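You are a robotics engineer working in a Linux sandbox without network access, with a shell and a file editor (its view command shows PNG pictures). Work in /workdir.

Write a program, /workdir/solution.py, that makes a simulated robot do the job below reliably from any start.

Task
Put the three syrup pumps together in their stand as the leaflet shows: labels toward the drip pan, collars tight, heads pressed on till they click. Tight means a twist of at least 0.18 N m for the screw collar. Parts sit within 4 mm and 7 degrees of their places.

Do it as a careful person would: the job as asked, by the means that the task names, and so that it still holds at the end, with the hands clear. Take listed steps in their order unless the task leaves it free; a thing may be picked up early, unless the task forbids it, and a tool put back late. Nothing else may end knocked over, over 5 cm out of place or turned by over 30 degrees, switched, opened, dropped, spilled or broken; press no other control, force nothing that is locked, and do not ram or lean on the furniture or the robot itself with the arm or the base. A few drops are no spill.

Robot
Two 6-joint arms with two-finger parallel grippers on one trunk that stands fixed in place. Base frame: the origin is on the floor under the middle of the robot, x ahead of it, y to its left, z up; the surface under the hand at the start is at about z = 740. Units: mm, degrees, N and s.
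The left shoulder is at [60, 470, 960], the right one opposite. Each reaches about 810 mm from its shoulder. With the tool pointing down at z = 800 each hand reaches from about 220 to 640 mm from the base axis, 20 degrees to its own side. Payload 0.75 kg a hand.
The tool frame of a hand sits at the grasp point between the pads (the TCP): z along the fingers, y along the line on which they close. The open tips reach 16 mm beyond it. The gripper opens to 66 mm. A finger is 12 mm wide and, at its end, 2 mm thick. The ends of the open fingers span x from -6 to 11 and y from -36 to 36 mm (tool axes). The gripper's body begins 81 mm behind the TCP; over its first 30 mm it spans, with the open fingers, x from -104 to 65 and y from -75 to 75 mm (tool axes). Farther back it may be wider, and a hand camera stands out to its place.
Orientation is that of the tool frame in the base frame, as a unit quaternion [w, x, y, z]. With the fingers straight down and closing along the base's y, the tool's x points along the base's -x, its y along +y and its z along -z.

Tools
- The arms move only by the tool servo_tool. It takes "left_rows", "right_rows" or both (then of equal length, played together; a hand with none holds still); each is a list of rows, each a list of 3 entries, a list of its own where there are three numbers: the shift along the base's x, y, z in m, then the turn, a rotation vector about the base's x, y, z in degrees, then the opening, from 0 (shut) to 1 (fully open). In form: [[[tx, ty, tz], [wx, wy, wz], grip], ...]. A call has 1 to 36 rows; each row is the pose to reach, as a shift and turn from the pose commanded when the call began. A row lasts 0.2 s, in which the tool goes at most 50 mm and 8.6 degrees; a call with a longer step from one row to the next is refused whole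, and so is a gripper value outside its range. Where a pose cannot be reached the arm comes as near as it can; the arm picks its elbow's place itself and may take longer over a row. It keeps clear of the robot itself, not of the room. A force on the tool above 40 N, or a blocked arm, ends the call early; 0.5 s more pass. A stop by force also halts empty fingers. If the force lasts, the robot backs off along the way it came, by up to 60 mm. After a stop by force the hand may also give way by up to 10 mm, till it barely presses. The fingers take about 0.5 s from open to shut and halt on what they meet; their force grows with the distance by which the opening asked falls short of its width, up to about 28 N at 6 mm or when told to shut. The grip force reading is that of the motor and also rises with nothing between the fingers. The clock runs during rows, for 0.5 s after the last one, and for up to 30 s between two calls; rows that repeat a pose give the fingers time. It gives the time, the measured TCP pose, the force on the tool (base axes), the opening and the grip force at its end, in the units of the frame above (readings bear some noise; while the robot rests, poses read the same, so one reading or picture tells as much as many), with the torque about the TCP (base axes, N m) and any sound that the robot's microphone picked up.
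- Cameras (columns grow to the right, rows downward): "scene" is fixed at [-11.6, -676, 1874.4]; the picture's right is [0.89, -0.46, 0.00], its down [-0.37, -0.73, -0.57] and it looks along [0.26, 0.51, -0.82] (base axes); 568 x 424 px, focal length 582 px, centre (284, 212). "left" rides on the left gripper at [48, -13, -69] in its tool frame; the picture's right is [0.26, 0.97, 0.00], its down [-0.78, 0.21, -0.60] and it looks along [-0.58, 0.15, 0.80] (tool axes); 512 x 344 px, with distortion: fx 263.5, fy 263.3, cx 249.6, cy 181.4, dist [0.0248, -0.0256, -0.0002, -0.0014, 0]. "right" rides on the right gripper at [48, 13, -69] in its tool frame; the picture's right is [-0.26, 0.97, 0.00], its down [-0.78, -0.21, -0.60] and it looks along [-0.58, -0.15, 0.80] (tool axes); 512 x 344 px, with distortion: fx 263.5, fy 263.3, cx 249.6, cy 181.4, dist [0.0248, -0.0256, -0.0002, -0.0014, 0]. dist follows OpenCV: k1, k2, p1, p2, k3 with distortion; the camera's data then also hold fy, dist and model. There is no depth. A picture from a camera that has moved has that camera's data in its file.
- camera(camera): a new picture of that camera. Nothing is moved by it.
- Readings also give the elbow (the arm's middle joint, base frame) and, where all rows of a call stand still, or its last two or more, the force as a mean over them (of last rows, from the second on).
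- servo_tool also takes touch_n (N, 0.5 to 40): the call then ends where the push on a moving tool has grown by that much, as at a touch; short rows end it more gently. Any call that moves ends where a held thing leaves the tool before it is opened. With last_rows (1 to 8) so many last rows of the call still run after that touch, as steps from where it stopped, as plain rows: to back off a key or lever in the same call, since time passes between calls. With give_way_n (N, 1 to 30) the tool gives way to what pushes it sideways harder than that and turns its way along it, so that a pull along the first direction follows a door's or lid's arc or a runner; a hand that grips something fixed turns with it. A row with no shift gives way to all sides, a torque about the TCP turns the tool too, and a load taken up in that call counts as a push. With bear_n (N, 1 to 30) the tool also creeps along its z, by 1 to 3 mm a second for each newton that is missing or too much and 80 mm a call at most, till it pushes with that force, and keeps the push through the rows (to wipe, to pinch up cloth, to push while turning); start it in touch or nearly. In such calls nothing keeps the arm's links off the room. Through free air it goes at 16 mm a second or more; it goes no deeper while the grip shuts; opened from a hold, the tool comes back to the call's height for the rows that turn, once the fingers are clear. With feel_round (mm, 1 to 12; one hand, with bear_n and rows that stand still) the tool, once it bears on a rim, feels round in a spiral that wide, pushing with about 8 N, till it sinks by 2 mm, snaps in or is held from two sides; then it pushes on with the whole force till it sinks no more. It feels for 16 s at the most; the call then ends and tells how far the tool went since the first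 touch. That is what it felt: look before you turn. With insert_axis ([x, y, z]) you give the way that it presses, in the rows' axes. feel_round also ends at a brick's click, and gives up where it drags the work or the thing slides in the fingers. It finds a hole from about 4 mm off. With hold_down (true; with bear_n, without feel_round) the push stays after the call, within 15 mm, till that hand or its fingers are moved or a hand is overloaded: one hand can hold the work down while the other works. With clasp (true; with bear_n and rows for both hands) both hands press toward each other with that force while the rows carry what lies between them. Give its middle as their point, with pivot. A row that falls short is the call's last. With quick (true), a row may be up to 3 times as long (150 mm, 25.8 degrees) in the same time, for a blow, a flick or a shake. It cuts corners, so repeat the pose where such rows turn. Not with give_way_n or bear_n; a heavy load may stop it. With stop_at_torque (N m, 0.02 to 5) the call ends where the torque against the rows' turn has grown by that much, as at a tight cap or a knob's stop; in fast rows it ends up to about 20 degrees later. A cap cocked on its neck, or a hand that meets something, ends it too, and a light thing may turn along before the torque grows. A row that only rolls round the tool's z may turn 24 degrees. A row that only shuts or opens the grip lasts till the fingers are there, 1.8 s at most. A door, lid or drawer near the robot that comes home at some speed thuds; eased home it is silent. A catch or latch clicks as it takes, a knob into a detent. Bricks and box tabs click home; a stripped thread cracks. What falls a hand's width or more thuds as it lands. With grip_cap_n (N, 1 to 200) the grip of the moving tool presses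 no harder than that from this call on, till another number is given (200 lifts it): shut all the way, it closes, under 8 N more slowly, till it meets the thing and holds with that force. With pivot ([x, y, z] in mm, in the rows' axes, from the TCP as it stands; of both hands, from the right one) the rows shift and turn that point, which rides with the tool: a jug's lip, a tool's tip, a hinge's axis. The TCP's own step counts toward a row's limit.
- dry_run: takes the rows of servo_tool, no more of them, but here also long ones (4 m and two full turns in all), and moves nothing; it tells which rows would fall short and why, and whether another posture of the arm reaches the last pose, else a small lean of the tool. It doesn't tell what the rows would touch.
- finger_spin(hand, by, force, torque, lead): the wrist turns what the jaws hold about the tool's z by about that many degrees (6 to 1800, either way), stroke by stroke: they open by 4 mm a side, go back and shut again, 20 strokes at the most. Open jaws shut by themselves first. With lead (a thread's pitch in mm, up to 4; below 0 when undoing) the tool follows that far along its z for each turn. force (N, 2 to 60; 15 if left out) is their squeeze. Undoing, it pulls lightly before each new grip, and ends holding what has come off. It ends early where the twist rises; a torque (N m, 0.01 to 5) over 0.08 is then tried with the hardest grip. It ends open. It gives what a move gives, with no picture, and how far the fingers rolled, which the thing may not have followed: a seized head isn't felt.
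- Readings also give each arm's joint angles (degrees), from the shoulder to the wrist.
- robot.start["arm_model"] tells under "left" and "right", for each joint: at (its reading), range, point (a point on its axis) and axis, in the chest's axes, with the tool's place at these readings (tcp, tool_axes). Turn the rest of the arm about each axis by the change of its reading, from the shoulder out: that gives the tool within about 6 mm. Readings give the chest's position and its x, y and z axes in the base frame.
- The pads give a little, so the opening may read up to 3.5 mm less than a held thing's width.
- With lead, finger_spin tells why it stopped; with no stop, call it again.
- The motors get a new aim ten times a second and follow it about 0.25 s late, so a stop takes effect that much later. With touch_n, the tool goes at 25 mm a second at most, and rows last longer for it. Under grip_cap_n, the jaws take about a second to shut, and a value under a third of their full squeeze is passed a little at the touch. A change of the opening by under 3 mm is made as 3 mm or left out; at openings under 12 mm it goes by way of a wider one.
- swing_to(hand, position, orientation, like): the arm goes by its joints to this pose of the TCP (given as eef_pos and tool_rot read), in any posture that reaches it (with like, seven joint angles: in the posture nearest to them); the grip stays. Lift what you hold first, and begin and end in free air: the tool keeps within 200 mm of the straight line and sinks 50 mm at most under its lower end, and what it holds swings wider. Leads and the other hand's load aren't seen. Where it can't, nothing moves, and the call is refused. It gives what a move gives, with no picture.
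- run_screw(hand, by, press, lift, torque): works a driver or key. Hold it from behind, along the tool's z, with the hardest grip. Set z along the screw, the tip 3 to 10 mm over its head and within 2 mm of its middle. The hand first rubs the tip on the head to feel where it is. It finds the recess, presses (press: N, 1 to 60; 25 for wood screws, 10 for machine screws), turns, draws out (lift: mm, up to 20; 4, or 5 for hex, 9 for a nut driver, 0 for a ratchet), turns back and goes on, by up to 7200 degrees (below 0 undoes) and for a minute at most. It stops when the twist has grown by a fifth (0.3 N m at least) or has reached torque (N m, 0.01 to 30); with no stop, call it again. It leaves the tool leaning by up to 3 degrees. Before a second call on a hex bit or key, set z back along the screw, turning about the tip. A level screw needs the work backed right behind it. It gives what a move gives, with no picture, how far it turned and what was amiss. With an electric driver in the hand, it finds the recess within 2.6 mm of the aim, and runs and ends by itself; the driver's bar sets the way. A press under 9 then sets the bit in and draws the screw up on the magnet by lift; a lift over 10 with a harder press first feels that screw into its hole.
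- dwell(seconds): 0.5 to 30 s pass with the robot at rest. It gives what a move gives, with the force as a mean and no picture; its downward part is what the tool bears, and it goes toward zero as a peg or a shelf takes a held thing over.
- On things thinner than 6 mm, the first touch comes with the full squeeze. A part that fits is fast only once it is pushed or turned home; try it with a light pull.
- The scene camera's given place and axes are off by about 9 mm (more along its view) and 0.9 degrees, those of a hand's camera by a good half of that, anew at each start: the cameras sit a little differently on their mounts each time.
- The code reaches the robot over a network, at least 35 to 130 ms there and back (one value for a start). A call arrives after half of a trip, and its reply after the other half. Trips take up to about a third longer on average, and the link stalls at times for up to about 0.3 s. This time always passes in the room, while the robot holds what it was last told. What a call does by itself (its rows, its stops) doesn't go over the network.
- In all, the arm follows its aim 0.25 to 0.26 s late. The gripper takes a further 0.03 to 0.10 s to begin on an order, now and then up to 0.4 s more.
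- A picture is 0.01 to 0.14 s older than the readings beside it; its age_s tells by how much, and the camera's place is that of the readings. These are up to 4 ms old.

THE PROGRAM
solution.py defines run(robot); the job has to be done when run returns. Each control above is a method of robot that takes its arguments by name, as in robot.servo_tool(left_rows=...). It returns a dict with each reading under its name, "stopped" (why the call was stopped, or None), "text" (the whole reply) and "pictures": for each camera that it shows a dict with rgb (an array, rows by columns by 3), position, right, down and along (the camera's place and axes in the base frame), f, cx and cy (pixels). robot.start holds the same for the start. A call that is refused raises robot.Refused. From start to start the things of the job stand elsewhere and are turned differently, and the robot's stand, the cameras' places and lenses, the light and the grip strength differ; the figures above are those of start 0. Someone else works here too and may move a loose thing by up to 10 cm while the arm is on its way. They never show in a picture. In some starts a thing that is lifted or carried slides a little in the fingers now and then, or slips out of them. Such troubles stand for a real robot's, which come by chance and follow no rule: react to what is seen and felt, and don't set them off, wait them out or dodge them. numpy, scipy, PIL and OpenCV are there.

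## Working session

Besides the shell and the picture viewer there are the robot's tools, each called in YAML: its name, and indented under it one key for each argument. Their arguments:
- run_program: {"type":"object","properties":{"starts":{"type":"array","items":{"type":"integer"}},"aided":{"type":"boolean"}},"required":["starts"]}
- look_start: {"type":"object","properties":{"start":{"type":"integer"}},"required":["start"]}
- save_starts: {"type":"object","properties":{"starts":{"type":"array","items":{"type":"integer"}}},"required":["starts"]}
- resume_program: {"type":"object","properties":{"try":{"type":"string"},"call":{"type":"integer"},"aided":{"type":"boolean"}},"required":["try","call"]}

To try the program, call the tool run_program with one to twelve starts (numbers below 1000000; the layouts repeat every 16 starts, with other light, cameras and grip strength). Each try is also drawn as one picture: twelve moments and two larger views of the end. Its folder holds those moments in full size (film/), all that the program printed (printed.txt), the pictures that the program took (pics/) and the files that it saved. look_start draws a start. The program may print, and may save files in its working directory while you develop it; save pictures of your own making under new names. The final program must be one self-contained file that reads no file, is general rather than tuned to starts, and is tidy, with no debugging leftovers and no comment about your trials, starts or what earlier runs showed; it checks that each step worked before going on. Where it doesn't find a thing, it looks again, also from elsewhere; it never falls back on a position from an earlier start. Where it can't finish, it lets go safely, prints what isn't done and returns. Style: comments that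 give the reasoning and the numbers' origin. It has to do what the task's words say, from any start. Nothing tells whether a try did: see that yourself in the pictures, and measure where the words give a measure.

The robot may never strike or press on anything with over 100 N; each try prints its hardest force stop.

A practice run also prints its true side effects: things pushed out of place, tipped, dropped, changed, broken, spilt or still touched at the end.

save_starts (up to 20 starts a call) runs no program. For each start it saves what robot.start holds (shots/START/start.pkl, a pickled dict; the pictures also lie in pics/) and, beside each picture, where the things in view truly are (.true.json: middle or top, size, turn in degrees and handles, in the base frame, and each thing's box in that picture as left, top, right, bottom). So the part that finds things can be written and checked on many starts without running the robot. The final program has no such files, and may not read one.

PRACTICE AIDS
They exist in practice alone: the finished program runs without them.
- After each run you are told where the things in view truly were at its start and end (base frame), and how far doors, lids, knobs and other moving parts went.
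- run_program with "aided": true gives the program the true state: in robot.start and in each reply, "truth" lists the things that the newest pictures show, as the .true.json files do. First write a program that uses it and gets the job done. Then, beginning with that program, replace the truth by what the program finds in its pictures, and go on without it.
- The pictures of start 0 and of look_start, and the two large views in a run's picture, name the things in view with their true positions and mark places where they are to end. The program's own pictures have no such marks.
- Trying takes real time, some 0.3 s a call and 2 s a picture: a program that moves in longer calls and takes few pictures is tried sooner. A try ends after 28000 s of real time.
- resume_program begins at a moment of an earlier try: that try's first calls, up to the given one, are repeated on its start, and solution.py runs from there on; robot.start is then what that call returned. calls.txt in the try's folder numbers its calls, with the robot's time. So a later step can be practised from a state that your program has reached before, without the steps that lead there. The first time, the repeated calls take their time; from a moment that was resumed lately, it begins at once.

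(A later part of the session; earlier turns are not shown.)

```bash
cd /workdir/dev; ls; wc -l src/*.py; cat src/00_base.py src/10_kin.py src/20_shapes.py
```

```text
a_fric.py
a_fric2.py
a_fric3.py
base.py
blind.py
blind0.py
build.sh
cal1.pkl
cal6.pkl
cal8.pkl
camT.pkl
camT2.pkl
close.pkl
cmp.py
cp.py
e1.py
ed.py
eng.py
fin.py
held.py
held2.py
lib.py
m_left0.png
m_left1.png
m_right0.png
m_right1.png
m_scene0.png
m_scene1.png
mont.py
o1
o2
show.py
src
src_029
src_old
surv.py
t1.py
t10.py
t2.py
t3.py
t4.py
t5.py
t6.py
t7.py
t8.py
t9.py
tr.sh
u1.py
u10.py
u11.py
u12.py
u13.py
u14.py
u15.py
u16.py
u17.py
u18.py
u19.py
u2.py
u20.py
u21.py
u22.py
u23.py
u24.py
u25.py
u26.py
u27.py
u3.py
u4.py
u5.py
u6.py
u7.py
u8.py
u9.py
v.png
v1.png
v1.py
v2.png
v2.py
v3.py
v4.py
v5.py
v6.py
x1.py
x2.py
x3.py
x4.py
x5.py
x_fric.py
x_n.py
xc.py
zoom.py
   104 src/00_base.py
    63 src/10_kin.py
   278 src/20_shapes.py
   198 src/30_view.py
   313 src/40_world.py
   156 src/45_find.py
   156 src/50_arm.py
   107 src/60_plan.py
    64 src/70_move.py
   183 src/72_look.py
   251 src/74_handle.py
   144 src/76_stand.py
   310 src/80_job.py
   123 src/90_dev.py
  2450 total
import itertools

import cv2
import numpy as np
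from scipy.linalg import block_diag
from scipy.spatial.transform import Rotation

# --------------------------------------------------------------------------------------
# Poses: 4 x 4 matrices in mm; turns are rotation vectors in degrees
# --------------------------------------------------------------------------------------
UP = np.array([0., 0., 1.])


def rot(turn):
    return cv2.Rodrigues(np.radians(np.asarray(turn, float)))[0]


def turn_of(R):
    return np.degrees(Rotation.from_matrix(R[..., :3, :3]).as_rotvec())


def spin(axis, degrees):
    """Poses that turn about a coordinate axis (0, 1, 2), one for each angle."""
    a = np.radians(np.asarray(degrees, float))
    T = np.zeros(a.shape + (4, 4)) + np.eye(4)
    i, j = (axis + 1) % 3, (axis + 2) % 3
    T[..., i, i] = T[..., j, j] = np.cos(a)
    T[..., j, i], T[..., i, j] = np.sin(a), -np.sin(a)
    return T


def frame(place=(0, 0, 0), R=None):
    T = np.eye(4)
    T[:3, 3] = place
    if R is not None:
        T[:3, :3] = R
    return T


def upright(x, y, z, yaw=0.):
    return frame((x, y, z)) @ spin(2, yaw)


def inv(T):
    return np.linalg.inv(T)


def app(T, points):
    return np.asarray(points, float) @ T[:3, :3].T + T[:3, 3]


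def shifted(T, by):
    T = T.copy()
    T[..., :3, 3] += by
    return T


def raised(T, by):
    return shifted(T, UP * by)


def nudge(T, d):
    """The pose shifted by d[:3] and turned by d[3:] about its own origin (base axes)."""
    return frame(T[:3, 3] + d[:3], rot(d[3:]) @ T[:3, :3])


def gap(A, B):
    """What nudges B onto A."""
    return np.r_[A[:3, 3] - B[:3, 3], turn_of(A[:3, :3] @ B[:3, :3].T)]


def norm(v):
    return np.linalg.norm(v, axis=-1)


def unit(v):
    return v / np.maximum(norm(v), 1e-9)[..., None]


def wrap(degrees, period=360.):
    return (degrees + period / 2) % period - period / 2


def yaw_of(T):
    return np.degrees(np.arctan2(T[..., 1, 0] - T[..., 0, 1], T[..., 0, 0] + T[..., 1, 1]))


def tilt_of(T):
    return np.degrees(np.arccos(np.clip(T[..., 2, 2], -1, 1)))


def lattice(*axes):
    return np.stack(np.meshgrid(*axes, indexing='ij'), -1).reshape(-1, len(axes))


def carry(offset):
    """How a small shift and turn about one point shows at a point that lies `offset` from it."""
    M = np.eye(6)
    M[:3, 3:] = np.radians(np.cross(np.eye(3), offset).T)
    return M


class Trouble(Exception):
    """A step did not work out; the caller looks again and tries anew, or gives up."""


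# --------------------------------------------------------------------------------------
# Arm geometry
# --------------------------------------------------------------------------------------
class Linkage:
    """Waist, shoulder, elbow and a wrist whose three axes meet, as robot.start describes them.

    The left arm mirrors the right one; its signs are flipped so that one set of formulas serves.
    """
    JOINTS = [0, 1, 3, 4, 5, 6]     # the third of the seven readings is no joint

    def __init__(self, start, side):
        model = start['arm_model'][side]
        points = np.array(model['point'])[self.JOINTS]
        way = np.sign(model['axis'][0][2])
        self.signs = np.array([way, 1, 1, way, 1, way])
        self.range = np.sort(np.array(model['range'])[self.JOINTS] * self.signs[:, None], axis=1)
        self.shoulder = points[1] + start['chest position']
        upper = points[2] - points[1]
        self.lengths = norm(np.array([upper, points[4] - points[2], model['tcp'] - points[4]]))
        heading = spin(2, way * model['at'][0])[:3, 0]
        self.crook = np.degrees(np.arctan2(upper @ heading, upper[2])) - model['at'][1]

    def forward(self, q):
        """Tool pose, and a point on each joint's axis with that axis."""
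        waist = frame(self.shoulder) @ spin(2, q[0])
        elbow = waist @ spin(1, q[1] + self.crook) @ frame(UP * self.lengths[0]) @ spin(1, q[2] - self.crook)
        wrist = elbow @ frame(UP * self.lengths[1]) @ spin(2, q[3])
        tool = wrist @ spin(1, q[4]) @ spin(2, q[5]) @ frame(UP * self.lengths[2])
        links = np.array([waist, waist, elbow, wrist, wrist, tool])
        return tool, links[:, :3, 3], links[np.arange(6), :3, [2, 1, 1, 2, 1, 2]]

    def jacobian(self, q, at=None):
        """Shift (mm) and turn (degrees) of the hand at a point, per degree of each joint."""
        tool, points, axes = self.forward(q)
        at = tool[:3, 3] if at is None else at
        return np.vstack([np.radians(np.cross(axes, at - points)).T, axes.T])

    def inverse(self, T):
        """Joint angles with the elbow up and the wrist bent down; a straight elbow if too far."""
        a, b, c = self.lengths
        w = T[..., :3, 3] - c * T[..., :3, 2] - self.shoulder
        q0 = np.degrees(np.arctan2(w[..., 1], w[..., 0]))
        bend = np.arccos(np.clip(((w * w).sum(-1) - a * a - b * b) / (2 * a * b), -1, 1))
        lean = np.arctan2(norm(w[..., :2]), w[..., 2]) - np.arctan2(b * np.sin(bend), a + b * np.cos(bend))
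        q1, q2 = np.degrees(lean) - self.crook, np.degrees(bend) + self.crook
        W = spin(1, -q1 - q2) @ spin(2, -q0) @ T
        q3 = np.degrees(np.arctan2(W[..., 1, 2], W[..., 0, 2]))
        q5 = np.degrees(np.arctan2(W[..., 2, 1], -W[..., 2, 0]))
        return np.stack([q0, q1, q2, q3, tilt_of(W), q5], -1)

    def read(self, reply, side):
        """Joint angles from all readings together: each alone is rounded and a little noisy."""
        q = np.array(reply[side + '_joint angles'])[self.JOINTS] * self.signs
        tool, points, axes = self.forward(q)
        w, x, y, z = reply[side + '_tool_rot']
        read = frame(reply[side + '_eef_pos'], Rotation.from_quat([x, y, z, w]).as_matrix())
        elbow = self.jacobian(q, points[2])[:3] * [1, 1, 0, 0, 0, 0]
        noise = np.repeat([.04, .04, .2, .06, .2], 3)
        A = np.vstack([np.eye(6), self.jacobian(q), elbow]) / noise[:, None]
        b = np.r_[np.zeros(6), gap(read, tool), reply[side + '_elbow'] - points[2]] / noise
        return q + np.linalg.lstsq(A, b, rcond=None)[0]


# --------------------------------------------------------------------------------------
# The parts: sizes in mm from close-up pictures, z from the foot, the front toward -y
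# --------------------------------------------------------------------------------------
class Shape:
    """The edges that show in a picture, and the solids that hide things or stand in the way."""

    def __init__(self, step, crisp=1., round=False):
        """`step` is the spacing of the edge points, `crisp` the share of them that a picture usually shows."""
        self.step, self.crisp, self.round = step, crisp, round
        self.rows, self.boxes, self.cylinders = [], [], []

    def edge(self, points, along, radius=0., out=(0, 0, 0), side=0, faced=False):
        """A rounded edge is given by its core line, its radius and the way that it faces."""
        ones = np.ones((len(points), 1))
        self.rows.append(np.c_[points, along * ones, out * ones, ones * [radius, side, faced, len(self.rows)]])

    def line(self, a, b, *rounding):
        a, b = np.array(a, float), np.array(b, float)
        n = max(2, int(norm(b - a) / self.step))
        self.edge(a + np.outer((np.arange(n) + .5) / n, b - a), unit(b - a), *rounding)

    def rod(self, a, b, radius):
        for side in (-1, 1):
            self.line(a, b, radius, (0, 0, 0), side)

    def ring(self, r, z, rounded=0., up=1):
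        n = max(6, int(2 * r / self.step))
        for third in range(3):
            R = spin(2, (np.arange(n) / n + third) * 120)[:, :3, :3]
            self.edge(R @ [r - rounded, 0, z - up * rounded], R[:, :, 1], rounded, R @ unit(np.array([1., 0, up])))

    def rectangle(self, a, b, z, x=0, y=0, cut=0, rounded=0., out=1, up=1, faced=False):
        """A wall's top or foot. A faced one shows only while the wall does, as like meets like."""
        a, b, z = a - out * rounded, b - out * rounded, z - up * rounded
        for g in (-1, 1):
            for p, q, way in (((cut - a, g * b), (a - cut, g * b), (0, g)), ((g * a, cut - b), (g * a, b - cut), (g, 0))):
                facing = unit(np.r_[np.multiply(way, out), 0 if faced else up])
                self.line(np.r_[p, z] + (x, y, 0), np.r_[q, z] + (x, y, 0), rounded, facing, 0, faced)

    def solid(self, a, b, z0, z1, x=0, y=0):
        self.boxes.append([[x - a, y - b, z0], [x + a, y + b, z1]])

    def posts(self, a, b, z0, z1, x=0, y=0):
        for g, h in ((-1, -1), (-1, 1), (1, -1), (1, 1)):
            self.line((x + g * a, y + h * b, z0), (x + g * a, y + h * b, z1))

    def block(self, a, b, z0, z1, x=0, y=0):
        self.solid(a, b, z0, z1, x, y)
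        self.posts(a, b, z0, z1, x, y)
        self.rectangle(a, b, z0, x, y)
        self.rectangle(a, b, z1, x, y)

    def walls(self, a, b, thick, z0, z1, x=0, y=0):
        for g in (-1, 1):
            self.solid(thick / 2, b + thick, z0, z1, x + g * (a + thick / 2), y)
            self.solid(a + thick, thick / 2, z0, z1, x, y + g * (b + thick / 2))

    def column(self, r, z0, z1):
        self.cylinders.append((r, z0, z1))
        self.rod((0, 0, z0 + 1), (0, 0, z1 - 1), r)

    def done(self):
        self.rows = np.vstack(self.rows)
        self.boxes = np.array(self.boxes, float).reshape(-1, 2, 3)
        skin = [lattice(*(np.linspace(a, b, int((b - a) / 20) + 2) for a, b in box.T)) for box in self.boxes]
        for r, z0, z1 in self.cylinders:
            rim = spin(2, np.arange(8) * 45)[:, :3, 0] * r
            skin += [rim + UP * z for z in np.linspace(z0, z1, int((z1 - z0) / 20) + 2)]
        self.skin = np.vstack(skin)     # points on the outside
        self.low, self.high = self.skin.min(0), self.skin.max(0)
        self.middle, self.reach = (self.low + self.high) / 2, norm(self.high - self.low) / 2
        return self

    def outline(self, eye):
        """Points on the edges that face the eye, their directions and the edge each belongs to."""
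        core, along, out = self.rows[:, :3], self.rows[:, 3:6], self.rows[:, 6:9]
        radius, side, faced, group = self.rows[:, 9:].T
        sight = eye - core
        sight -= along * (sight * along).sum(1)[:, None]
        lean = (radius / np.maximum(norm(sight), radius + .1))[:, None]
        across = np.cross(along, unit(sight))
        across *= np.where(side, side, np.sign((across * out).sum(1)))[:, None]
        normal = lean * unit(sight) + np.sqrt(1 - lean ** 2) * across
        # A rounded edge is crisp where it is the silhouette, or nearly so, as a glossy face then mirrors
        # the background; face on, only a tight one shows.
        rim = (side != 0) | ((normal * out).sum(1) > np.where(radius < 2, .7, .35))
        points = core + radius[:, None] * np.where(rim[:, None], normal, out)
        keep = (rim | (radius < 2)) & ((unit(sight) * out).sum(1) > 1.25 * faced - 1.01) & ~self.hides(eye, points)
        return points[keep], along[keep], group[keep].astype(int)

    def hides(self, eye, points, grown=-.3):
        """Which points lie behind the solids, as the eye sees them."""
        length = norm(points - eye)
        ray = (points - eye) / length[:, None]
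        ray[np.abs(ray) < 1e-9] = 1e-9
        a, b = (self.boxes[:, 0, None] - grown - eye) / ray, (self.boxes[:, 1, None] + grown - eye) / ray
        spans = list(zip(np.minimum(a, b).max(2), np.maximum(a, b).min(2)))
        for r, z0, z1 in self.cylinders:
            A, B = (ray[:, :2] ** 2).sum(1), ray[:, :2] @ eye[:2]
            half = np.sqrt(np.maximum(B * B - A * (eye[:2] @ eye[:2] - (r + grown) ** 2), 0))
            a, b = (z0 - grown - eye[2]) / ray[:, 2], (z1 + grown - eye[2]) / ray[:, 2]
            spans.append((np.maximum((-B - half) / A, np.minimum(a, b)), np.minimum((half - B) / A, np.maximum(a, b))))
        return np.any([(near < far) & (near < length - 1.2) & (far > 0) for near, far in spans], axis=0)

    def distance(self, points):
        """From each point to the nearest solid; negative inside."""
        flat = norm(points[..., :2])
        overs = [np.maximum(low - points, points - high) for low, high in self.boxes]
        overs += [np.stack([flat - r, np.maximum(z0 - points[..., 2], points[..., 2] - z1)], -1)
                  for r, z0, z1 in self.cylinders]
        return np.min([norm(np.maximum(o, 0)) + np.minimum(o.max(-1), 0) for o in overs], axis=0)


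TABLE, BOARD = 740., 750.       # heights of the table and of the work board on it
FLOOR, RIM = 8., 34.            # the stand's plate, and the top of its pockets
POCKETS = [(-78, 30), (0, 30), (78, 30)]
PAN_PLACE, PAN_FLOOR = (0, -36), 4.
NECK, FLANGE = 90., 76.         # a pump hangs in the neck by the underside of its flange
# Above the bottle's foot: a collar that rests on the thread, one that is tight, a head that has clicked on.
COLLAR_LOOSE, COLLAR_TIGHT, HEAD_ON = 83., 77., 112.


def stand_shape():
    s = Shape(5., .93)
    s.solid(119.5, 69.5, .5, FLOOR - .5)
    s.rectangle(120, 70, FLOOR, cut=2, rounded=1.5)
    s.rectangle(120, 70, 0, cut=2, rounded=1.5, up=-1)
    for x, y in POCKETS:
        s.walls(25.9, 25.9, 5.8, FLOOR, 33.6, x, y)
        s.rectangle(25.7, 25.7, 33.7, x, y)
        s.rectangle(31.8, 31.8, 33.7, x, y)
        s.posts(31.6, 31.6, FLOOR, RIM, x, y)
    s.walls(96, 24.9, 4.6, FLOOR, 13, *PAN_PLACE)
    for z in (8.4, 13.1):
        s.rectangle(95.9, 24.8, z, *PAN_PLACE, out=-1, faced=True)
        s.rectangle(100.7, 29.6, z, *PAN_PLACE, faced=True)
    return s.done()


def bottle_shape():
    s = Shape(2.5, .85)
    r, half, shoulder = 4., 25., 70.
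    a = half - r
    s.solid(half - 1, half - 1, 1, shoulder - 1)
    for R in spin(2, [0, 90, 180, 270])[:, :3, :3]:
        s.line(R @ [a, a, r], R @ [a, a, shoulder - r], r, R @ [.707, .707, 0])
        s.line(R @ [a, -a, r], R @ [a, a, r], r, R @ [.707, 0, -.707])
        s.line(R @ [a, -a, shoulder - r], R @ [a, a, shoulder - r], r, R @ [.707, 0, .707])
    s.cylinders.append((13, shoulder, NECK))
    s.rod((0, 0, 74), (0, 0, 88), 13.9)     # over the thread
    s.ring(13.1, NECK)
    s.ring(8.2, NECK)
    return s.done()


def pan_shape():
    s = Shape(4., .88)
    s.solid(95, 24, 0, 3.5)
    s.walls(93.2, 22.2, 1.6, 0, 19.3)
    for g in (-1, 1):       # its rim is a bead
        s.rod((-90, g * 23, 19.6), (90, g * 23, 19.6), 1.25)
        s.rod((g * 94, -19, 19.6), (g * 94, 19, 19.6), 1.25)
    s.rectangle(95, 24, 0, cut=4, rounded=1.5, up=-1)
    s.rectangle(93, 22, 4.5, cut=4, out=-1, faced=True)
    return s.done()


def grate_shape():
    s = Shape(3., .88)
    s.solid(90, 19.7, 0, 11.5)
    s.posts(90, 19.7, 0, 11.5)
    s.rectangle(90, 19.7, 11.5)
    for y in (-19.7, 19.7):
        s.line((-90, y, .7), (90, y, .7))
    s.solid(13.6, 5.1, 11.5, 27.8)
    s.posts(13.7, 5.2, 12, 27)
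    s.rectangle(14, 5.5, 28.2, rounded=1.6)
    return s.done()


def pump_shape():
    s = Shape(1.5, .65, round=True)
    s.column(3.1, 0, 58)
    s.column(7.2, 63, FLANGE)
    s.ring(7.3, 63)
    s.cylinders.append((12.8, FLANGE, 78))
    s.ring(12.9, 78.1)
    s.column(6.9, 78, 92)
    s.ring(5.5, 94.3)
    s.column(3.5, 94, 108)
    s.ring(3.5, 108, .4)
    return s.done()


def rack_shape():
    s = Shape(4., .75)
    s.block(85, 22, 76, 84)
    s.block(85, 30, 0, 3.5)
    for x in (-81, 81):
        s.solid(4, 22, 4, 76, x)
        s.posts(4, 22, 4, 76, x)
    return s.done()


def collar_shape():
    s = Shape(1.5, .8, round=True)
    s.column(17.9, 0, 18)
    s.ring(18, 0)
    s.ring(17.8, 18)
    s.ring(7.3, 18.4)
    s.ring(14.3, -.4)
    return s.done()


def head_shape():
    s = Shape(1.5, .97)
    s.cylinders += [(12.2, 0, 19.5), (10.5, 19.5, 21.8)]
    s.rod((0, 0, 1), (0, 0, 19), 12.2)
    s.ring(12.2, 0)
    s.ring(12.2, 22, 2.8)
    s.rod((0, -14, 17.1), (0, -44, 17.4), 2.7)
    s.rod((0, -46.5, 15.8), (0, -50, 11.3), 2.6)
    s.solid(2, 20, 15, 19, 0, -32)
    return s.done()


def board_shape():
    s = Shape(10., .8)
    s.solid(150, 400, -10, 0)
    s.rectangle(150, 400, 0)
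    return s.done()


SHAPES = {'stand': stand_shape(), 'bottle': bottle_shape(), 'pan': pan_shape(), 'grate': grate_shape(),
          'pump': pump_shape(), 'rack': rack_shape(), 'collar': collar_shape(), 'head': head_shape(),
          'board': board_shape()}

# The leaflet leans on an easel just behind the board. It is only kept clear of, with room to spare.
EASEL = Shape(100.)
EASEL.block(5, 260, 0, 300)
EASEL.done()
EASEL_PLACE = frame((185, 0, -10)) @ spin(1, 25)

BERTH = Shape(100.)     # the room that a hand needs round a part
BERTH.column(110, -50, 100)
BERTH.done()

# The fingers in the tool frame: a wedge that thickens from its tip up.
TIP = 14.66
PAD = np.array([3., 0., 8.])    # the middle of the pads' lower ends
SECTIONS = np.array([   # height over the tip; x from, to; y from, to (outward from the pad)
    [0, -1.8, 7.97, .05, 2.47],
    [20, -8.8, 12.1, 1.9, 10.9],
    [42, -16.6, 16.6, 4., 20.2],
    [64, -24.3, 24., 6., 26.],
    [80, -30., 28., 7.5, 36.]])


def finger_edges(width):
    """The three crisp edges of each finger, which tie the camera to the fingertips."""
    s = Shape(1.5)
    (_, back, front, inner, outer), (h, back2, front2, inner2, outer2) = SECTIONS[[0, 2]]
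    for g in (-1, 1):
        def at(x, y, height):
            return x, g * (width / 2 + y), TIP - height
        s.line(at(back + 1, inner, 0), at(front - 1, inner, 0))
        s.line(at(front, outer, 0), at(front2, outer2, h))
        s.line(at(back, inner, 0), at(back2, inner2, h))
    s.solid(1, 1, -200, -199)
    return s.done()


def finger_sections(width):
    """Corners of the fingers' cross-sections: finger, section, corner, xyz."""
    return np.array([[[(x, g * (width / 2 + y), TIP - h) for x in (x0, x1) for y in (y0, y1)]
                      for h, x0, x1, y0, y1 in SECTIONS] for g in (-1, 1)])
```

```bash
cd /workdir/dev; cat src/30_view.py src/40_world.py
```

```text
# --------------------------------------------------------------------------------------
# Fitting a shape to one picture
# --------------------------------------------------------------------------------------
FAINT = .03     # a step of 3 % in brightness per pixel counts as half an edge; grain stays below


def edge_field(logged, faint=FAINT):
    """Edge strength (0 to 1) times cosine and sine of twice the edge's angle, for each pixel."""
    gx, gy = (cv2.Sobel(logged, cv2.CV_32F, *order, scale=1 / 8) for order in ((1, 0), (0, 1)))
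    ones = np.ones((1, 3), np.float32)
    xx, yy, xy = (cv2.transform(product, ones) for product in (gx * gx, gy * gy, gx * gy))
    total = xx + yy + faint ** 2
    return cv2.merge([(xx - yy) / total, 2 * xy / total])


def doubled(normal):
    return np.c_[normal[:, 0] ** 2 - normal[:, 1] ** 2, 2 * normal[:, 0] * normal[:, 1]].astype(np.float32)


def pick(image, x, y):
    return cv2.remap(image, x.astype(np.float32), y.astype(np.float32), cv2.INTER_LINEAR,
                     borderMode=cv2.BORDER_REPLICATE)


def camera_pose(picture):
    axes = np.array([picture['right'], picture['down'], picture['along']]).T
    return frame(picture['position'], Rotation.from_matrix(axes).as_matrix())


class View:
    """One picture from a hand, with the joint angles and the opening at which it was taken."""

    def __init__(self, picture, side, q, width):
        self.side, self.q, self.width = side, q, width
        self.K = np.array([[picture['f'], 0, picture['cx']], [0, picture.get('fy', picture['f']), picture['cy']],
                           [0, 0, 1]])
        self.rgb = cv2.undistort(picture['rgb'], self.K, np.array(picture.get('dist', np.zeros(5)), float))
        # In logarithms an edge counts by its contrast, whatever the light; 40 keeps dark grain small.
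        self.logged = np.log(cv2.GaussianBlur(self.rgb.astype(np.float32), (0, 0), .6) + 40)
        self.field = None
        self.mask()

    def mask(self, mount=None):
        """Leave out the picture's border and, given the camera's pose on the hand, the fingers."""
        self.free = np.zeros(self.rgb.shape[:2], np.uint8)
        self.free[5:-5, 5:-5] = 1
        for finger in [] if mount is None else finger_sections(self.width):
            for pair in zip(finger, finger[1:]):
                hull = cv2.convexHull(np.round(self.project(mount, np.vstack(pair))).astype(np.int32))
                cv2.fillConvexPoly(self.free, hull, 0)
                cv2.polylines(self.free, [hull], True, 0, 8)

    def project(self, camera, points):
        p = (points - camera[:3, 3]) @ camera[:3, :3]
        return p[:, :2] / np.maximum(p[:, 2:], 5) * np.diag(self.K)[:2] + self.K[:2, 2]

    def shows(self, camera, points):
        u, v = np.clip(np.round(self.project(camera, points)), 0, np.array(self.free.shape[::-1]) - 1).astype(int).T
        return (self.free[v, u] > 0) & ((points - camera[:3, 3]) @ camera[:3, 2] > 20)

    def unhidden(self, camera, points, others):
        seen = self.shows(camera, points)
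        for shape, pose in others:
            back = inv(pose)
            if seen.any():
                seen[seen] = ~shape.hides(app(back, camera[:3, 3]), app(back, points[seen]), grown=.7)
        return seen

    def colours(self, camera, points):
        u = self.project(camera, points)
        return pick(self.rgb, u[:, :1], u[:, 1:])[:, 0].astype(float)

    def steps(self, u, normal, span):
        """Offset along the normal, and strength, of the likeliest edge near each point."""
        reach = int(2 * span + 2)
        k = np.arange(-reach - 1, reach + 1.1, .5)
        lines = u[:, None] + normal[:, None] * k[:, None]
        aside = (normal[:, ::-1] * [1.5, -1.5])[:, None]
        profile = sum(pick(self.logged, *np.moveaxis(lines + g * aside, -1, 0)) for g in (-1, 0, 1)) / 3
        slope = norm(profile[:, 3:] - profile[:, :-3]) / 1.5
        before, at, after = slope[:, :-2], slope[:, 1:-1], slope[:, 2:]
        offset = k[2:-3] + .25 + .25 * np.clip((after - before) / np.maximum(2 * at - after - before, 1e-6), -1, 1)
        strength = ((at >= before) & (at > after)) * at ** 2 / (at ** 2 + FAINT ** 2)
        best = np.arange(len(u)), (strength / (1 + (offset / span) ** 2)).argmax(1)
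        return offset[best], strength[best]


class Fit:
    """Where a shape lies in a view, given a guess of its pose and that guess's covariance.

    `move` nudges the guess onto the picture; `weight` and `pull` are the picture's own part
    of the normal equations; `share` of the `count` visible edge points lie on an edge; `seen`
    is 1 where all of the shape, or plenty of a large one, is in sight.
    """

    def __init__(self, view, camera, shape, pose, cover, others=()):
        self.view, self.camera, self.shape, self.pose, self.others = view, camera, shape, pose, others
        self.cover, self.move, self.share, self.count, self.seen, self.doubt = cover, np.zeros(6), 0., 0, 0., 0.
        if not self.choose():
            return
        self.doubt = doubt = self.pixels(cover)
        if doubt > 2.5:
            self.move = search([self], cover)
        stiff = np.linalg.inv(cover)
        for span, anew in ((3., doubt > 2.5), (2., False), (1.4, doubt > 1), (1., False), (.8, False)):
            if anew and not self.choose():
                return
            self.align(stiff, span)

    @property
    def grade(self):
        """About 1 where the thing is, about a half where it is not."""
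        return self.share / self.shape.crisp

    @property
    def good(self):
        """The wider the search was, the more edges match by chance."""
        return self.grade > .66 + .2 * np.clip((self.doubt - 3) / 12, 0, 1)

    def choose(self):
        """Take up to 300 of the edge points that can be seen at the present pose."""
        pose = nudge(self.pose, self.move)
        points, along, group = self.shape.outline(app(inv(pose), self.camera[:3, 3]))
        seen = np.flatnonzero(self.view.unhidden(self.camera, app(pose, points), self.others))
        self.seen = min(len(seen) / np.clip(len(points), 1, 350), 1)
        seen = seen[::len(seen) // 300 + 1]
        self.points, self.along, self.group, self.count = points[seen], along[seen], group[seen], len(seen)
        if self.count < 15:
            self.count = 0
            return False
        self.place()
        return True

    def place(self):
        """Where the points fall in the picture, and how they move there with the pose."""
        pose = nudge(self.pose, self.move)
        world = app(pose, self.points)
        self.u = self.view.project(self.camera, world)
        tangent = unit(self.view.project(self.camera, app(pose, self.points + .2 * self.along)) - self.u)
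        self.normal = tangent[:, ::-1] * [1, -1]
        R = self.camera[:3, :3]
        p = (world - self.camera[:3, 3]) @ R
        self.scale = self.view.K[0, 0] / p[:, 2]
        slide = (R.T[:2] - (p[:, :2] / p[:, 2:])[..., None] * R[:, 2]) * self.scale[:, None, None]
        swing = np.radians(np.cross((world - pose[:3, 3])[:, None], slide))
        swing -= self.shape.round * (swing @ pose[:3, 2:3]) * pose[:3, 2]       # a round thing's spin does not show
        self.motion = np.concatenate([slide, swing], axis=2)

    def pixels(self, cover):
        """How far the points may be off in the picture, for this covariance of the pose."""
        return np.sqrt(np.einsum('nai,ij,naj->', self.motion, cover, self.motion) / self.count)

    def scores(self, moves, blur):
        """For each move, how well the points would lie on a blurred edge picture."""
        view, few = self.view, slice(None, None, self.count // 120 + 1)
        if view.field is None:
            view.field = edge_field(view.logged) * view.free[..., None]
        u = self.u[few] + ((moves - self.move) @ self.motion[few].reshape(-1, 6).T).reshape(len(moves), -1, 2)
        found = pick(cv2.GaussianBlur(view.field, (0, 0), blur), u[..., 0], u[..., 1])
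        return (found * doubled(self.normal[few])).sum(2).mean(1)

    def align(self, stiff, span):
        offset, strength = self.view.steps(self.u, self.normal, span)
        J = np.einsum('na,nai->ni', self.normal, self.motion)
        offset = offset + J @ self.move
        for _ in range(3):
            miss = offset - J @ self.move
            trust = strength / (1 + (miss / (.7 * span)) ** 2)
            # All points of one edge share its errors: 0.3 px in the picture, 0.12 mm in the model.
            company = np.bincount(self.group, trust)[self.group]
            w = trust / (.5 ** 2 + company * (.3 ** 2 + (.12 * self.scale) ** 2))
            self.weight, self.pull = J.T @ (J * w[:, None]), J.T @ (w * offset)
            self.move = np.linalg.solve(self.weight + stiff, self.pull)
        self.hit = strength * (np.abs(offset - J @ self.move) < .8 + .25 * self.scale)
        self.share = self.hit.mean()
        self.place()


def search(fits, cover):
    """The move that suits some fits of one thing best: many are tried, then ever more finely round the best."""
    rng, root = np.random.default_rng(0), np.linalg.cholesky(cover).T
    doubts, shares = np.array([(fit.pixels(cover), fit.seen) for fit in fits]).T
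    best, spread = np.zeros((1, 6)), 1.3
    while True:
        count = 3000 if doubts.max() * spread > 8 or len(fits) > 1 else 600
        tries = np.vstack([best, best[rng.integers(len(best), size=count)] + spread * rng.standard_normal((count, 6))])
        scores = [fit.scores(tries @ root, np.clip(doubt * spread / 7, 1., 4.)) for fit, doubt in zip(fits, doubts)]
        best = tries[np.argsort(.002 * (tries ** 2).sum(1) - shares @ scores / shares.sum())[:12 * len(fits)]]
        if doubts.max() * spread < 3 / len(fits):
            return best[0] @ root
        spread /= 2.5 ** (1 / len(fits))


def joint_grade(fits):
    """A little of nothing is counted in, so that a glimpse alone never convinces."""
    return sum(fit.grade * fit.seen for fit in fits) / (sum(fit.seen for fit in fits) + .1)


# --------------------------------------------------------------------------------------
# What the program believes: the arms' reading errors and the pose of each thing
# --------------------------------------------------------------------------------------
SYRUPS = ('honey', 'mustard', 'molasses')       # the leaflet's order, from the pan's side left to right
PLAY = np.array([.5, .5, .3, .2, .2, .7])       # how closely a part lies where its base holds it, in mm and degrees
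LOST = [30, 30, 15, 10, 10, 20]                 # so much doubt that the pictures alone decide


class Thing:
    def __init__(self, name, slot):
        self.name, self.kind = name, 'bottle' if name in SYRUPS else name
        self.shape, self.slot = SHAPES[self.kind], slot
        self.lost = True            # its place is not known
        self.misses = 0             # pictures in a row that should have shown it and did not
        self.faces = np.zeros(4)    # of a bottle: the evidence for the label on each face
        self.pose = np.eye(4)       # in the base frame, or in the tool frame while it is held
        self.holder = None          # the side of the hand that holds it
        self.base = None            # the thing that it sits in or on
        self.firm = False           # known to stand level, or to be seated on its base
        self.fast = False           # screwed tight, clicked on or built upon, and never to be lifted again
        self.shunned = 0.           # an extra cost for grips like those that failed where it now lies

    @property
    def middle(self):
        return app(self.pose, self.shape.middle)

    @property
    def squared(self):
        """The pose to grip it by: a pan that leans a little is taken as if level, and the pads right it."""
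        if self.kind == 'pan' and tilt_of(self.pose) < 12:
            return upright(*self.pose[:3, 3], yaw_of(self.pose))
        return self.pose

    @property
    def leeway(self):
        """How it may have moved unnoticed; between the pads it can only slide along them and swing."""
        if self.holder:
            return np.array([2.5, .3, 3, 2, 9, 5])
        turn = min(np.degrees(4 / self.shape.reach), 6)
        if self.firm:
            return 2 * PLAY if self.base else np.array([4, 4, .4, .2, .2, turn])
        return np.array([3, 3, 3, 4, 4, turn])


class Body:
    """One arm's geometry with the errors of its readings.

    The errors are an offset for each joint, a shift of the whole arm, the camera's shift and
    turn on its mount, and a small part of the joint offsets that wanders with the posture.
    """
    OFFSETS, SHIFT, MOUNT, WANDER = slice(0, 6), slice(6, 9), slice(9, 15), slice(15, 21)
    # The hand lies "mostly 2 to 6 degrees" off, most of it at the wrist; the camera is
    # off by some mm, more along its view, and by half a degree.
    DOUBT = np.array([1, 1.2, 1.5, 2.5, 2.5, 2.5, 5, 5, 6, 3.5, 3.5, 9, .5, .5, .5] + [.06] * 6)

    def __init__(self, start, side, slot):
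        self.side, self.slot = side, slot
        self.links = Linkage(start, side)
        self.errors = np.zeros(21)
        self.q = self.seen_at = self.links.read(start, side)
        self.nominal = inv(self.links.forward(self.q)[0]) @ camera_pose(start['pictures'][side])

    @property
    def offsets(self):
        return self.errors[self.OFFSETS] + self.errors[self.WANDER]

    @property
    def mount(self):
        d = self.errors[self.MOUNT]
        return self.nominal @ frame(d[:3], rot(d[3:]))

    def tool(self, q=None):
        """Where the tool truly is at these readings."""
        return shifted(self.links.forward((self.q if q is None else q) + self.offsets)[0], self.errors[self.SHIFT])

    def solve(self, T):
        """The readings at which the tool truly has this pose."""
        return self.links.inverse(shifted(T, -self.errors[self.SHIFT])) - self.offsets


class World:
    """A Kalman filter over both arms' errors and all things' poses, fed by the edges in pictures."""

    def __init__(self, start):
        self.bodies = {side: Body(start, side, slice(21 * i, 21 * i + 21)) for i, side in enumerate(('left', 'right'))}
        names = ('stand', 'board', 'rack', 'pan', 'grate') + SYRUPS + ('pump', 'collar', 'head') * 3
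        self.things = [Thing(name, slice(42 + 6 * i, 48 + 6 * i)) for i, name in enumerate(names)]
        self.P = np.diag(np.r_[Body.DOUBT, Body.DOUBT, LOST * len(names)] ** 2)
        self.wood = {}      # the board's colour in each camera
        for pump, x in zip(self.all('pump'), (-50, 0, 50)):
            self.put(pump, frame((x, 0, 8)), [1, 1, .5, .5, .5, .01], base=self.all('rack')[0])
            pump.lost = pump.firm = True

    def put(self, thing, pose, doubt, holder=None, base=None, hand=None):
        """Start a thing afresh at a pose, to within these standard deviations from the hand or else its base."""
        thing.pose, thing.holder, thing.base = pose, holder, base
        thing.lost, thing.firm, thing.misses, thing.shunned = False, False, 0, 0.
        G = np.eye(len(self.P))
        G[thing.slot] = self.hand_motion(hand, hand.q, pose[:3, 3]) if hand else 0
        if base and not hand:
            G[thing.slot, base.slot] = carry(pose[:3, 3] - base.pose[:3, 3])
        self.P = G @ self.P @ G.T
        self.P[thing.slot, thing.slot] += np.diag(np.square(doubt))

    def move(self, thing, pose):
        """The thing has turned up at another pose, and what sits on it has gone along."""
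        change = pose @ inv(thing.pose)
        for other in self.load_of(thing):
            other.pose, other.lost, other.misses = change @ other.pose, False, 0

    def lose(self, thing):
        thing.pose, thing.holder, thing.base, thing.firm = self.where(thing), None, None, False
        thing.faces[:] = 0
        self.loosen(thing, LOST)
        for other in self.load_of(thing):
            other.lost = True

    def all(self, kind):
        return [thing for thing in self.things if kind in (thing.kind, thing.name)]

    def known(self):
        return [thing for thing in self.things if not thing.lost]

    def in_place(self):
        return [thing for thing in self.known() if not thing.holder]

    def where(self, thing):
        return self.bodies[thing.holder].tool() @ thing.pose if thing.holder else thing.pose

    def load_of(self, thing):
        """The thing and all that sits on it."""
        return [thing] + [t for other in self.things if other.base is thing for t in self.load_of(other)]

    def loosen(self, thing, doubt):
        """The thing may have moved by so much, and what sits on it along with it."""
        G, pivot = np.zeros((len(self.P), 6)), PAD if thing.holder else thing.pose[:3, 3]
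        for other in self.load_of(thing):
            G[other.slot] = carry(other.pose[:3, 3] - pivot) * doubt
        self.P += G @ G.T

    def hand_motion(self, body, q, at):
        """How the errors shift and turn the hand at a point."""
        H = np.zeros((6, len(self.P)))
        own = H[:, body.slot]
        own[:, body.OFFSETS] = own[:, body.WANDER] = body.links.jacobian(q + body.offsets, at - body.errors[body.SHIFT])
        own[:3, body.SHIFT] = np.eye(3)
        return H

    def mount_motion(self, body, camera, at):
        H = np.zeros((6, len(self.P)))
        H[:, body.slot][:, body.MOUNT] = carry(at - camera[:3, 3]) @ np.kron(np.eye(2), camera[:3, :3])
        return H

    def camera(self, view):
        body = self.bodies[view.side]
        return body.tool(view.q) @ body.mount

    def fit(self, view, shape, pose, doubt=np.zeros(6), thing=None, believed=True, screens=()):
        """Fit a shape at a pose with some doubt; if the pose is `believed`, with the filter's doubt on top."""
        body, camera, at = self.bodies[view.side], self.camera(view), pose[:3, 3]
        H = -self.hand_motion(body, view.q, at) - self.mount_motion(body, camera, at)
        if thing and thing.holder:
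            holder = self.bodies[thing.holder]
            H += self.hand_motion(holder, holder.q, at)
            H[:, thing.slot] = np.kron(np.eye(2), holder.tool()[:3, :3])
        elif thing:
            H[:, thing.slot] = np.eye(6)
        cover = believed * H @ self.P @ H.T + np.diag(np.square(doubt) + 1e-4)
        fit = Fit(view, camera, shape, pose, cover, self.in_front(camera, shape, pose, thing) + list(screens))
        fit.H = H
        return fit

    def in_front(self, camera, shape, pose, but=None):
        """The things that may hide some of a shape from a camera."""
        def cone(shape, pose):
            sight = app(pose, shape.middle) - camera[:3, 3]
            return unit(sight), np.arcsin(min(shape.reach / norm(sight), 1))
        axis, half = cone(shape, pose)
        others = [(t.shape, self.where(t)) for t in self.known() if t is not but]
        return [other for other, (a, h) in zip(others, (cone(*o) for o in others))
                if np.arccos(np.clip(a @ axis, -1, 1)) < half + h]

    def update(self, H, weight, pull):
        PH = self.P @ H.T
        gain = PH @ np.linalg.inv(np.eye(len(H)) + weight @ H @ PH)
        change = gain @ pull
        self.P -= gain @ weight @ PH.T
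        self.P = (self.P + self.P.T) / 2
        for body in self.bodies.values():
            body.errors += change[body.slot]
        for thing in self.things:
            thing.pose = nudge(thing.pose, change[thing.slot])

    def pin(self, thing, pose, doubt):
        """Take it as known that the thing has this pose, on its base if any, to within these standard deviations."""
        H, thing.firm = np.eye(len(self.P))[thing.slot], True
        if thing.base:
            H[:, thing.base.slot] = -carry(thing.pose[:3, 3] - thing.base.pose[:3, 3])
        weight = np.diag(1 / np.square(doubt))
        self.update(H, weight, weight @ gap(pose, thing.pose))

    def ground(self, point):
        """The height of the board or the table under a point, and how far away the board's edge is."""
        beyond = (np.abs(app(inv(self.things[1].pose), point)) - SHAPES['board'].high)[:2].max()
        return BOARD if beyond < 4 else TABLE, abs(beyond)

    def level(self, thing):
        """What stands about upright on the ground is exactly level and at the ground's height."""
        foot, reach = thing.pose[:3, 3], thing.shape.reach
        height, margin = self.ground(foot)
        # Astride the board's edge a thing leans by at least twice this limit.
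        limit = 8 if margin > (10 if height == BOARD else reach) else min(8, 200 / reach)
        propped = any(other.shape.distance(app(inv(other.pose), foot)) < 6 for other in self.in_place()
                      if other.kind != 'board' and other not in self.load_of(thing))
        if thing.base or propped or tilt_of(thing.pose) > limit or abs(foot[2] - height) > 14:
            return
        if abs(foot[2] - height) > 3.5 + 2.5 * np.sqrt(self.P[thing.slot, thing.slot][2, 2]):
            self.loosen(thing, [4, 4, 8, 4, 4, 1])      # too far off to be blamed on the arm
        self.pin(thing, upright(*foot[:2], height, yaw_of(thing.pose)), [1e3, 1e3, .2, .1, .1, 1e3])

    def adopt(self, thing, fits):
        """Take in several fits of a thing at once."""
        fits = [fit for fit in fits if fit.good]
        if fits:
            self.update(np.vstack([fit.H for fit in fits]), block_diag(*[fit.weight for fit in fits]),
                        np.concatenate([fit.pull for fit in fits]))
        self.level(thing)
        for fit in fits * (thing.kind == 'bottle'):
            self.see_label(fit.view, thing)

    def measure(self, thing, views):
        """Whether one pose of a thing suits several views; in a single one, any parallel edge may pass for its own."""
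        tries = []
        for widths in ((1, .3, 0), (2.5, 1, .3, 0)):
            pose = thing.pose
            for width in widths:
                fits = [self.fit(view, thing.shape, pose, .7 * PLAY, thing, believed=False) for view in views]
                fits = [fit for fit in fits if fit.count]
                if width and fits:
                    pose = nudge(pose, search(fits, np.diag((width * thing.leeway) ** 2)))
            tries.append((joint_grade(fits) * (len(fits) > 1) - .04 * len(tries), pose, fits))
            if tries[0][0] > .95:
                break
        grade, pose, fits = max(tries, key=lambda found: found[0])
        if grade < (.67 if thing.kind == 'pump' and thing.base else .74):     # little of a pump shows above its base
            return False
        self.move(thing, pose)
        self.loosen(thing, thing.leeway)
        self.adopt(thing, fits)
        return True

    def see_fingers(self, view):
        """The fingers' outline tells how the camera sits on the hand."""
        body = self.bodies[view.side]
        view.mask()
        H = -self.mount_motion(body, body.mount, np.zeros(3))
        fit = Fit(view, body.mount, finger_edges(view.width), np.eye(4), H @ self.P @ H.T + 1e-4 * np.eye(6))
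        view.field = None
        if fit.share > .7:
            self.update(H, fit.weight, fit.pull)

    def see(self, view, things=None):
        """Correct everything by one picture; gives the fit of each thing that it should show."""
        body = self.bodies[view.side]
        # The wandering part is forgotten over some 25 degrees of travel, and a little at each picture.
        keep = min(.97, np.exp(-norm(view.q - body.seen_at) / 25))
        body.seen_at = view.q
        wander = np.arange(len(self.P))[body.slot][body.WANDER]
        body.errors[body.WANDER] *= keep
        self.P[wander] *= keep
        self.P[:, wander] *= keep
        self.P[wander, wander] += (1 - keep ** 2) * body.DOUBT[body.WANDER] ** 2
        view.mask(body.mount)
        fits = {}
        # Large things first: they steady the camera's pose for the small ones.
        for thing in sorted(self.known() if things is None else things, key=lambda t: (t.kind == 'board', -t.shape.reach)):
            fit = self.fit(view, thing.shape, self.where(thing), thing=thing)
            if not fit.count:
                continue
            clear = (fit.seen > .5 or thing.holder) and fit.scale.mean() > .7
            if clear and fit.grade < .92 and thing.kind != 'board':
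                before = self.P.copy()
                self.loosen(thing, thing.leeway)
                wider = self.fit(view, thing.shape, self.where(thing), thing=thing)
                better = wider.grade > max(fit.grade + .1, .85 if thing.holder else .9)
                fit, self.P = (wider, self.P) if better else (fit, before)
            fits[thing] = fit
            if fit.good and (fit.grade > .8 or not thing.holder):
                self.update(fit.H, fit.weight, fit.pull)
                thing.misses = 0
                if thing.kind == 'bottle':
                    self.see_label(view, thing)
            elif clear:
                thing.misses += 1
        return fits

    def see_label(self, view, bottle):
        """No syrup has any blue in it, so the white label stands out from the face below it in blue."""
        camera, pose = self.camera(view), self.where(bottle)
        others = self.in_front(camera, bottle.shape, pose, bottle)
        for face in range(4):
            T = pose @ spin(2, 90 * face)
            points = app(T, lattice([-25], [29, 33, 41, 44, 53, 56], np.linspace(-16, 16, 6))[:, [2, 0, 1]])
            sight = camera[:3, 3] - points.mean(0)
            facing = -unit(sight) @ T[:3, 1]
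            shown = view.unhidden(camera, points, others)
            if facing > .25 and norm(sight) < 420 and shown[:12].mean() > .45 and shown[12:].mean() > .45:
                blue = view.colours(camera, points)[:, 2] / self.wood[view.side][2]
                step = np.median(blue[12:][shown[12:]]) - np.median(blue[:12][shown[:12]])
                # A label makes 0.4 to 1 of the board's blue, a bare face about none.
                bottle.faces[face] += np.clip((step - .28) * 9, -2.5, 4) * min(2 * facing, 1) * shown.mean()
```

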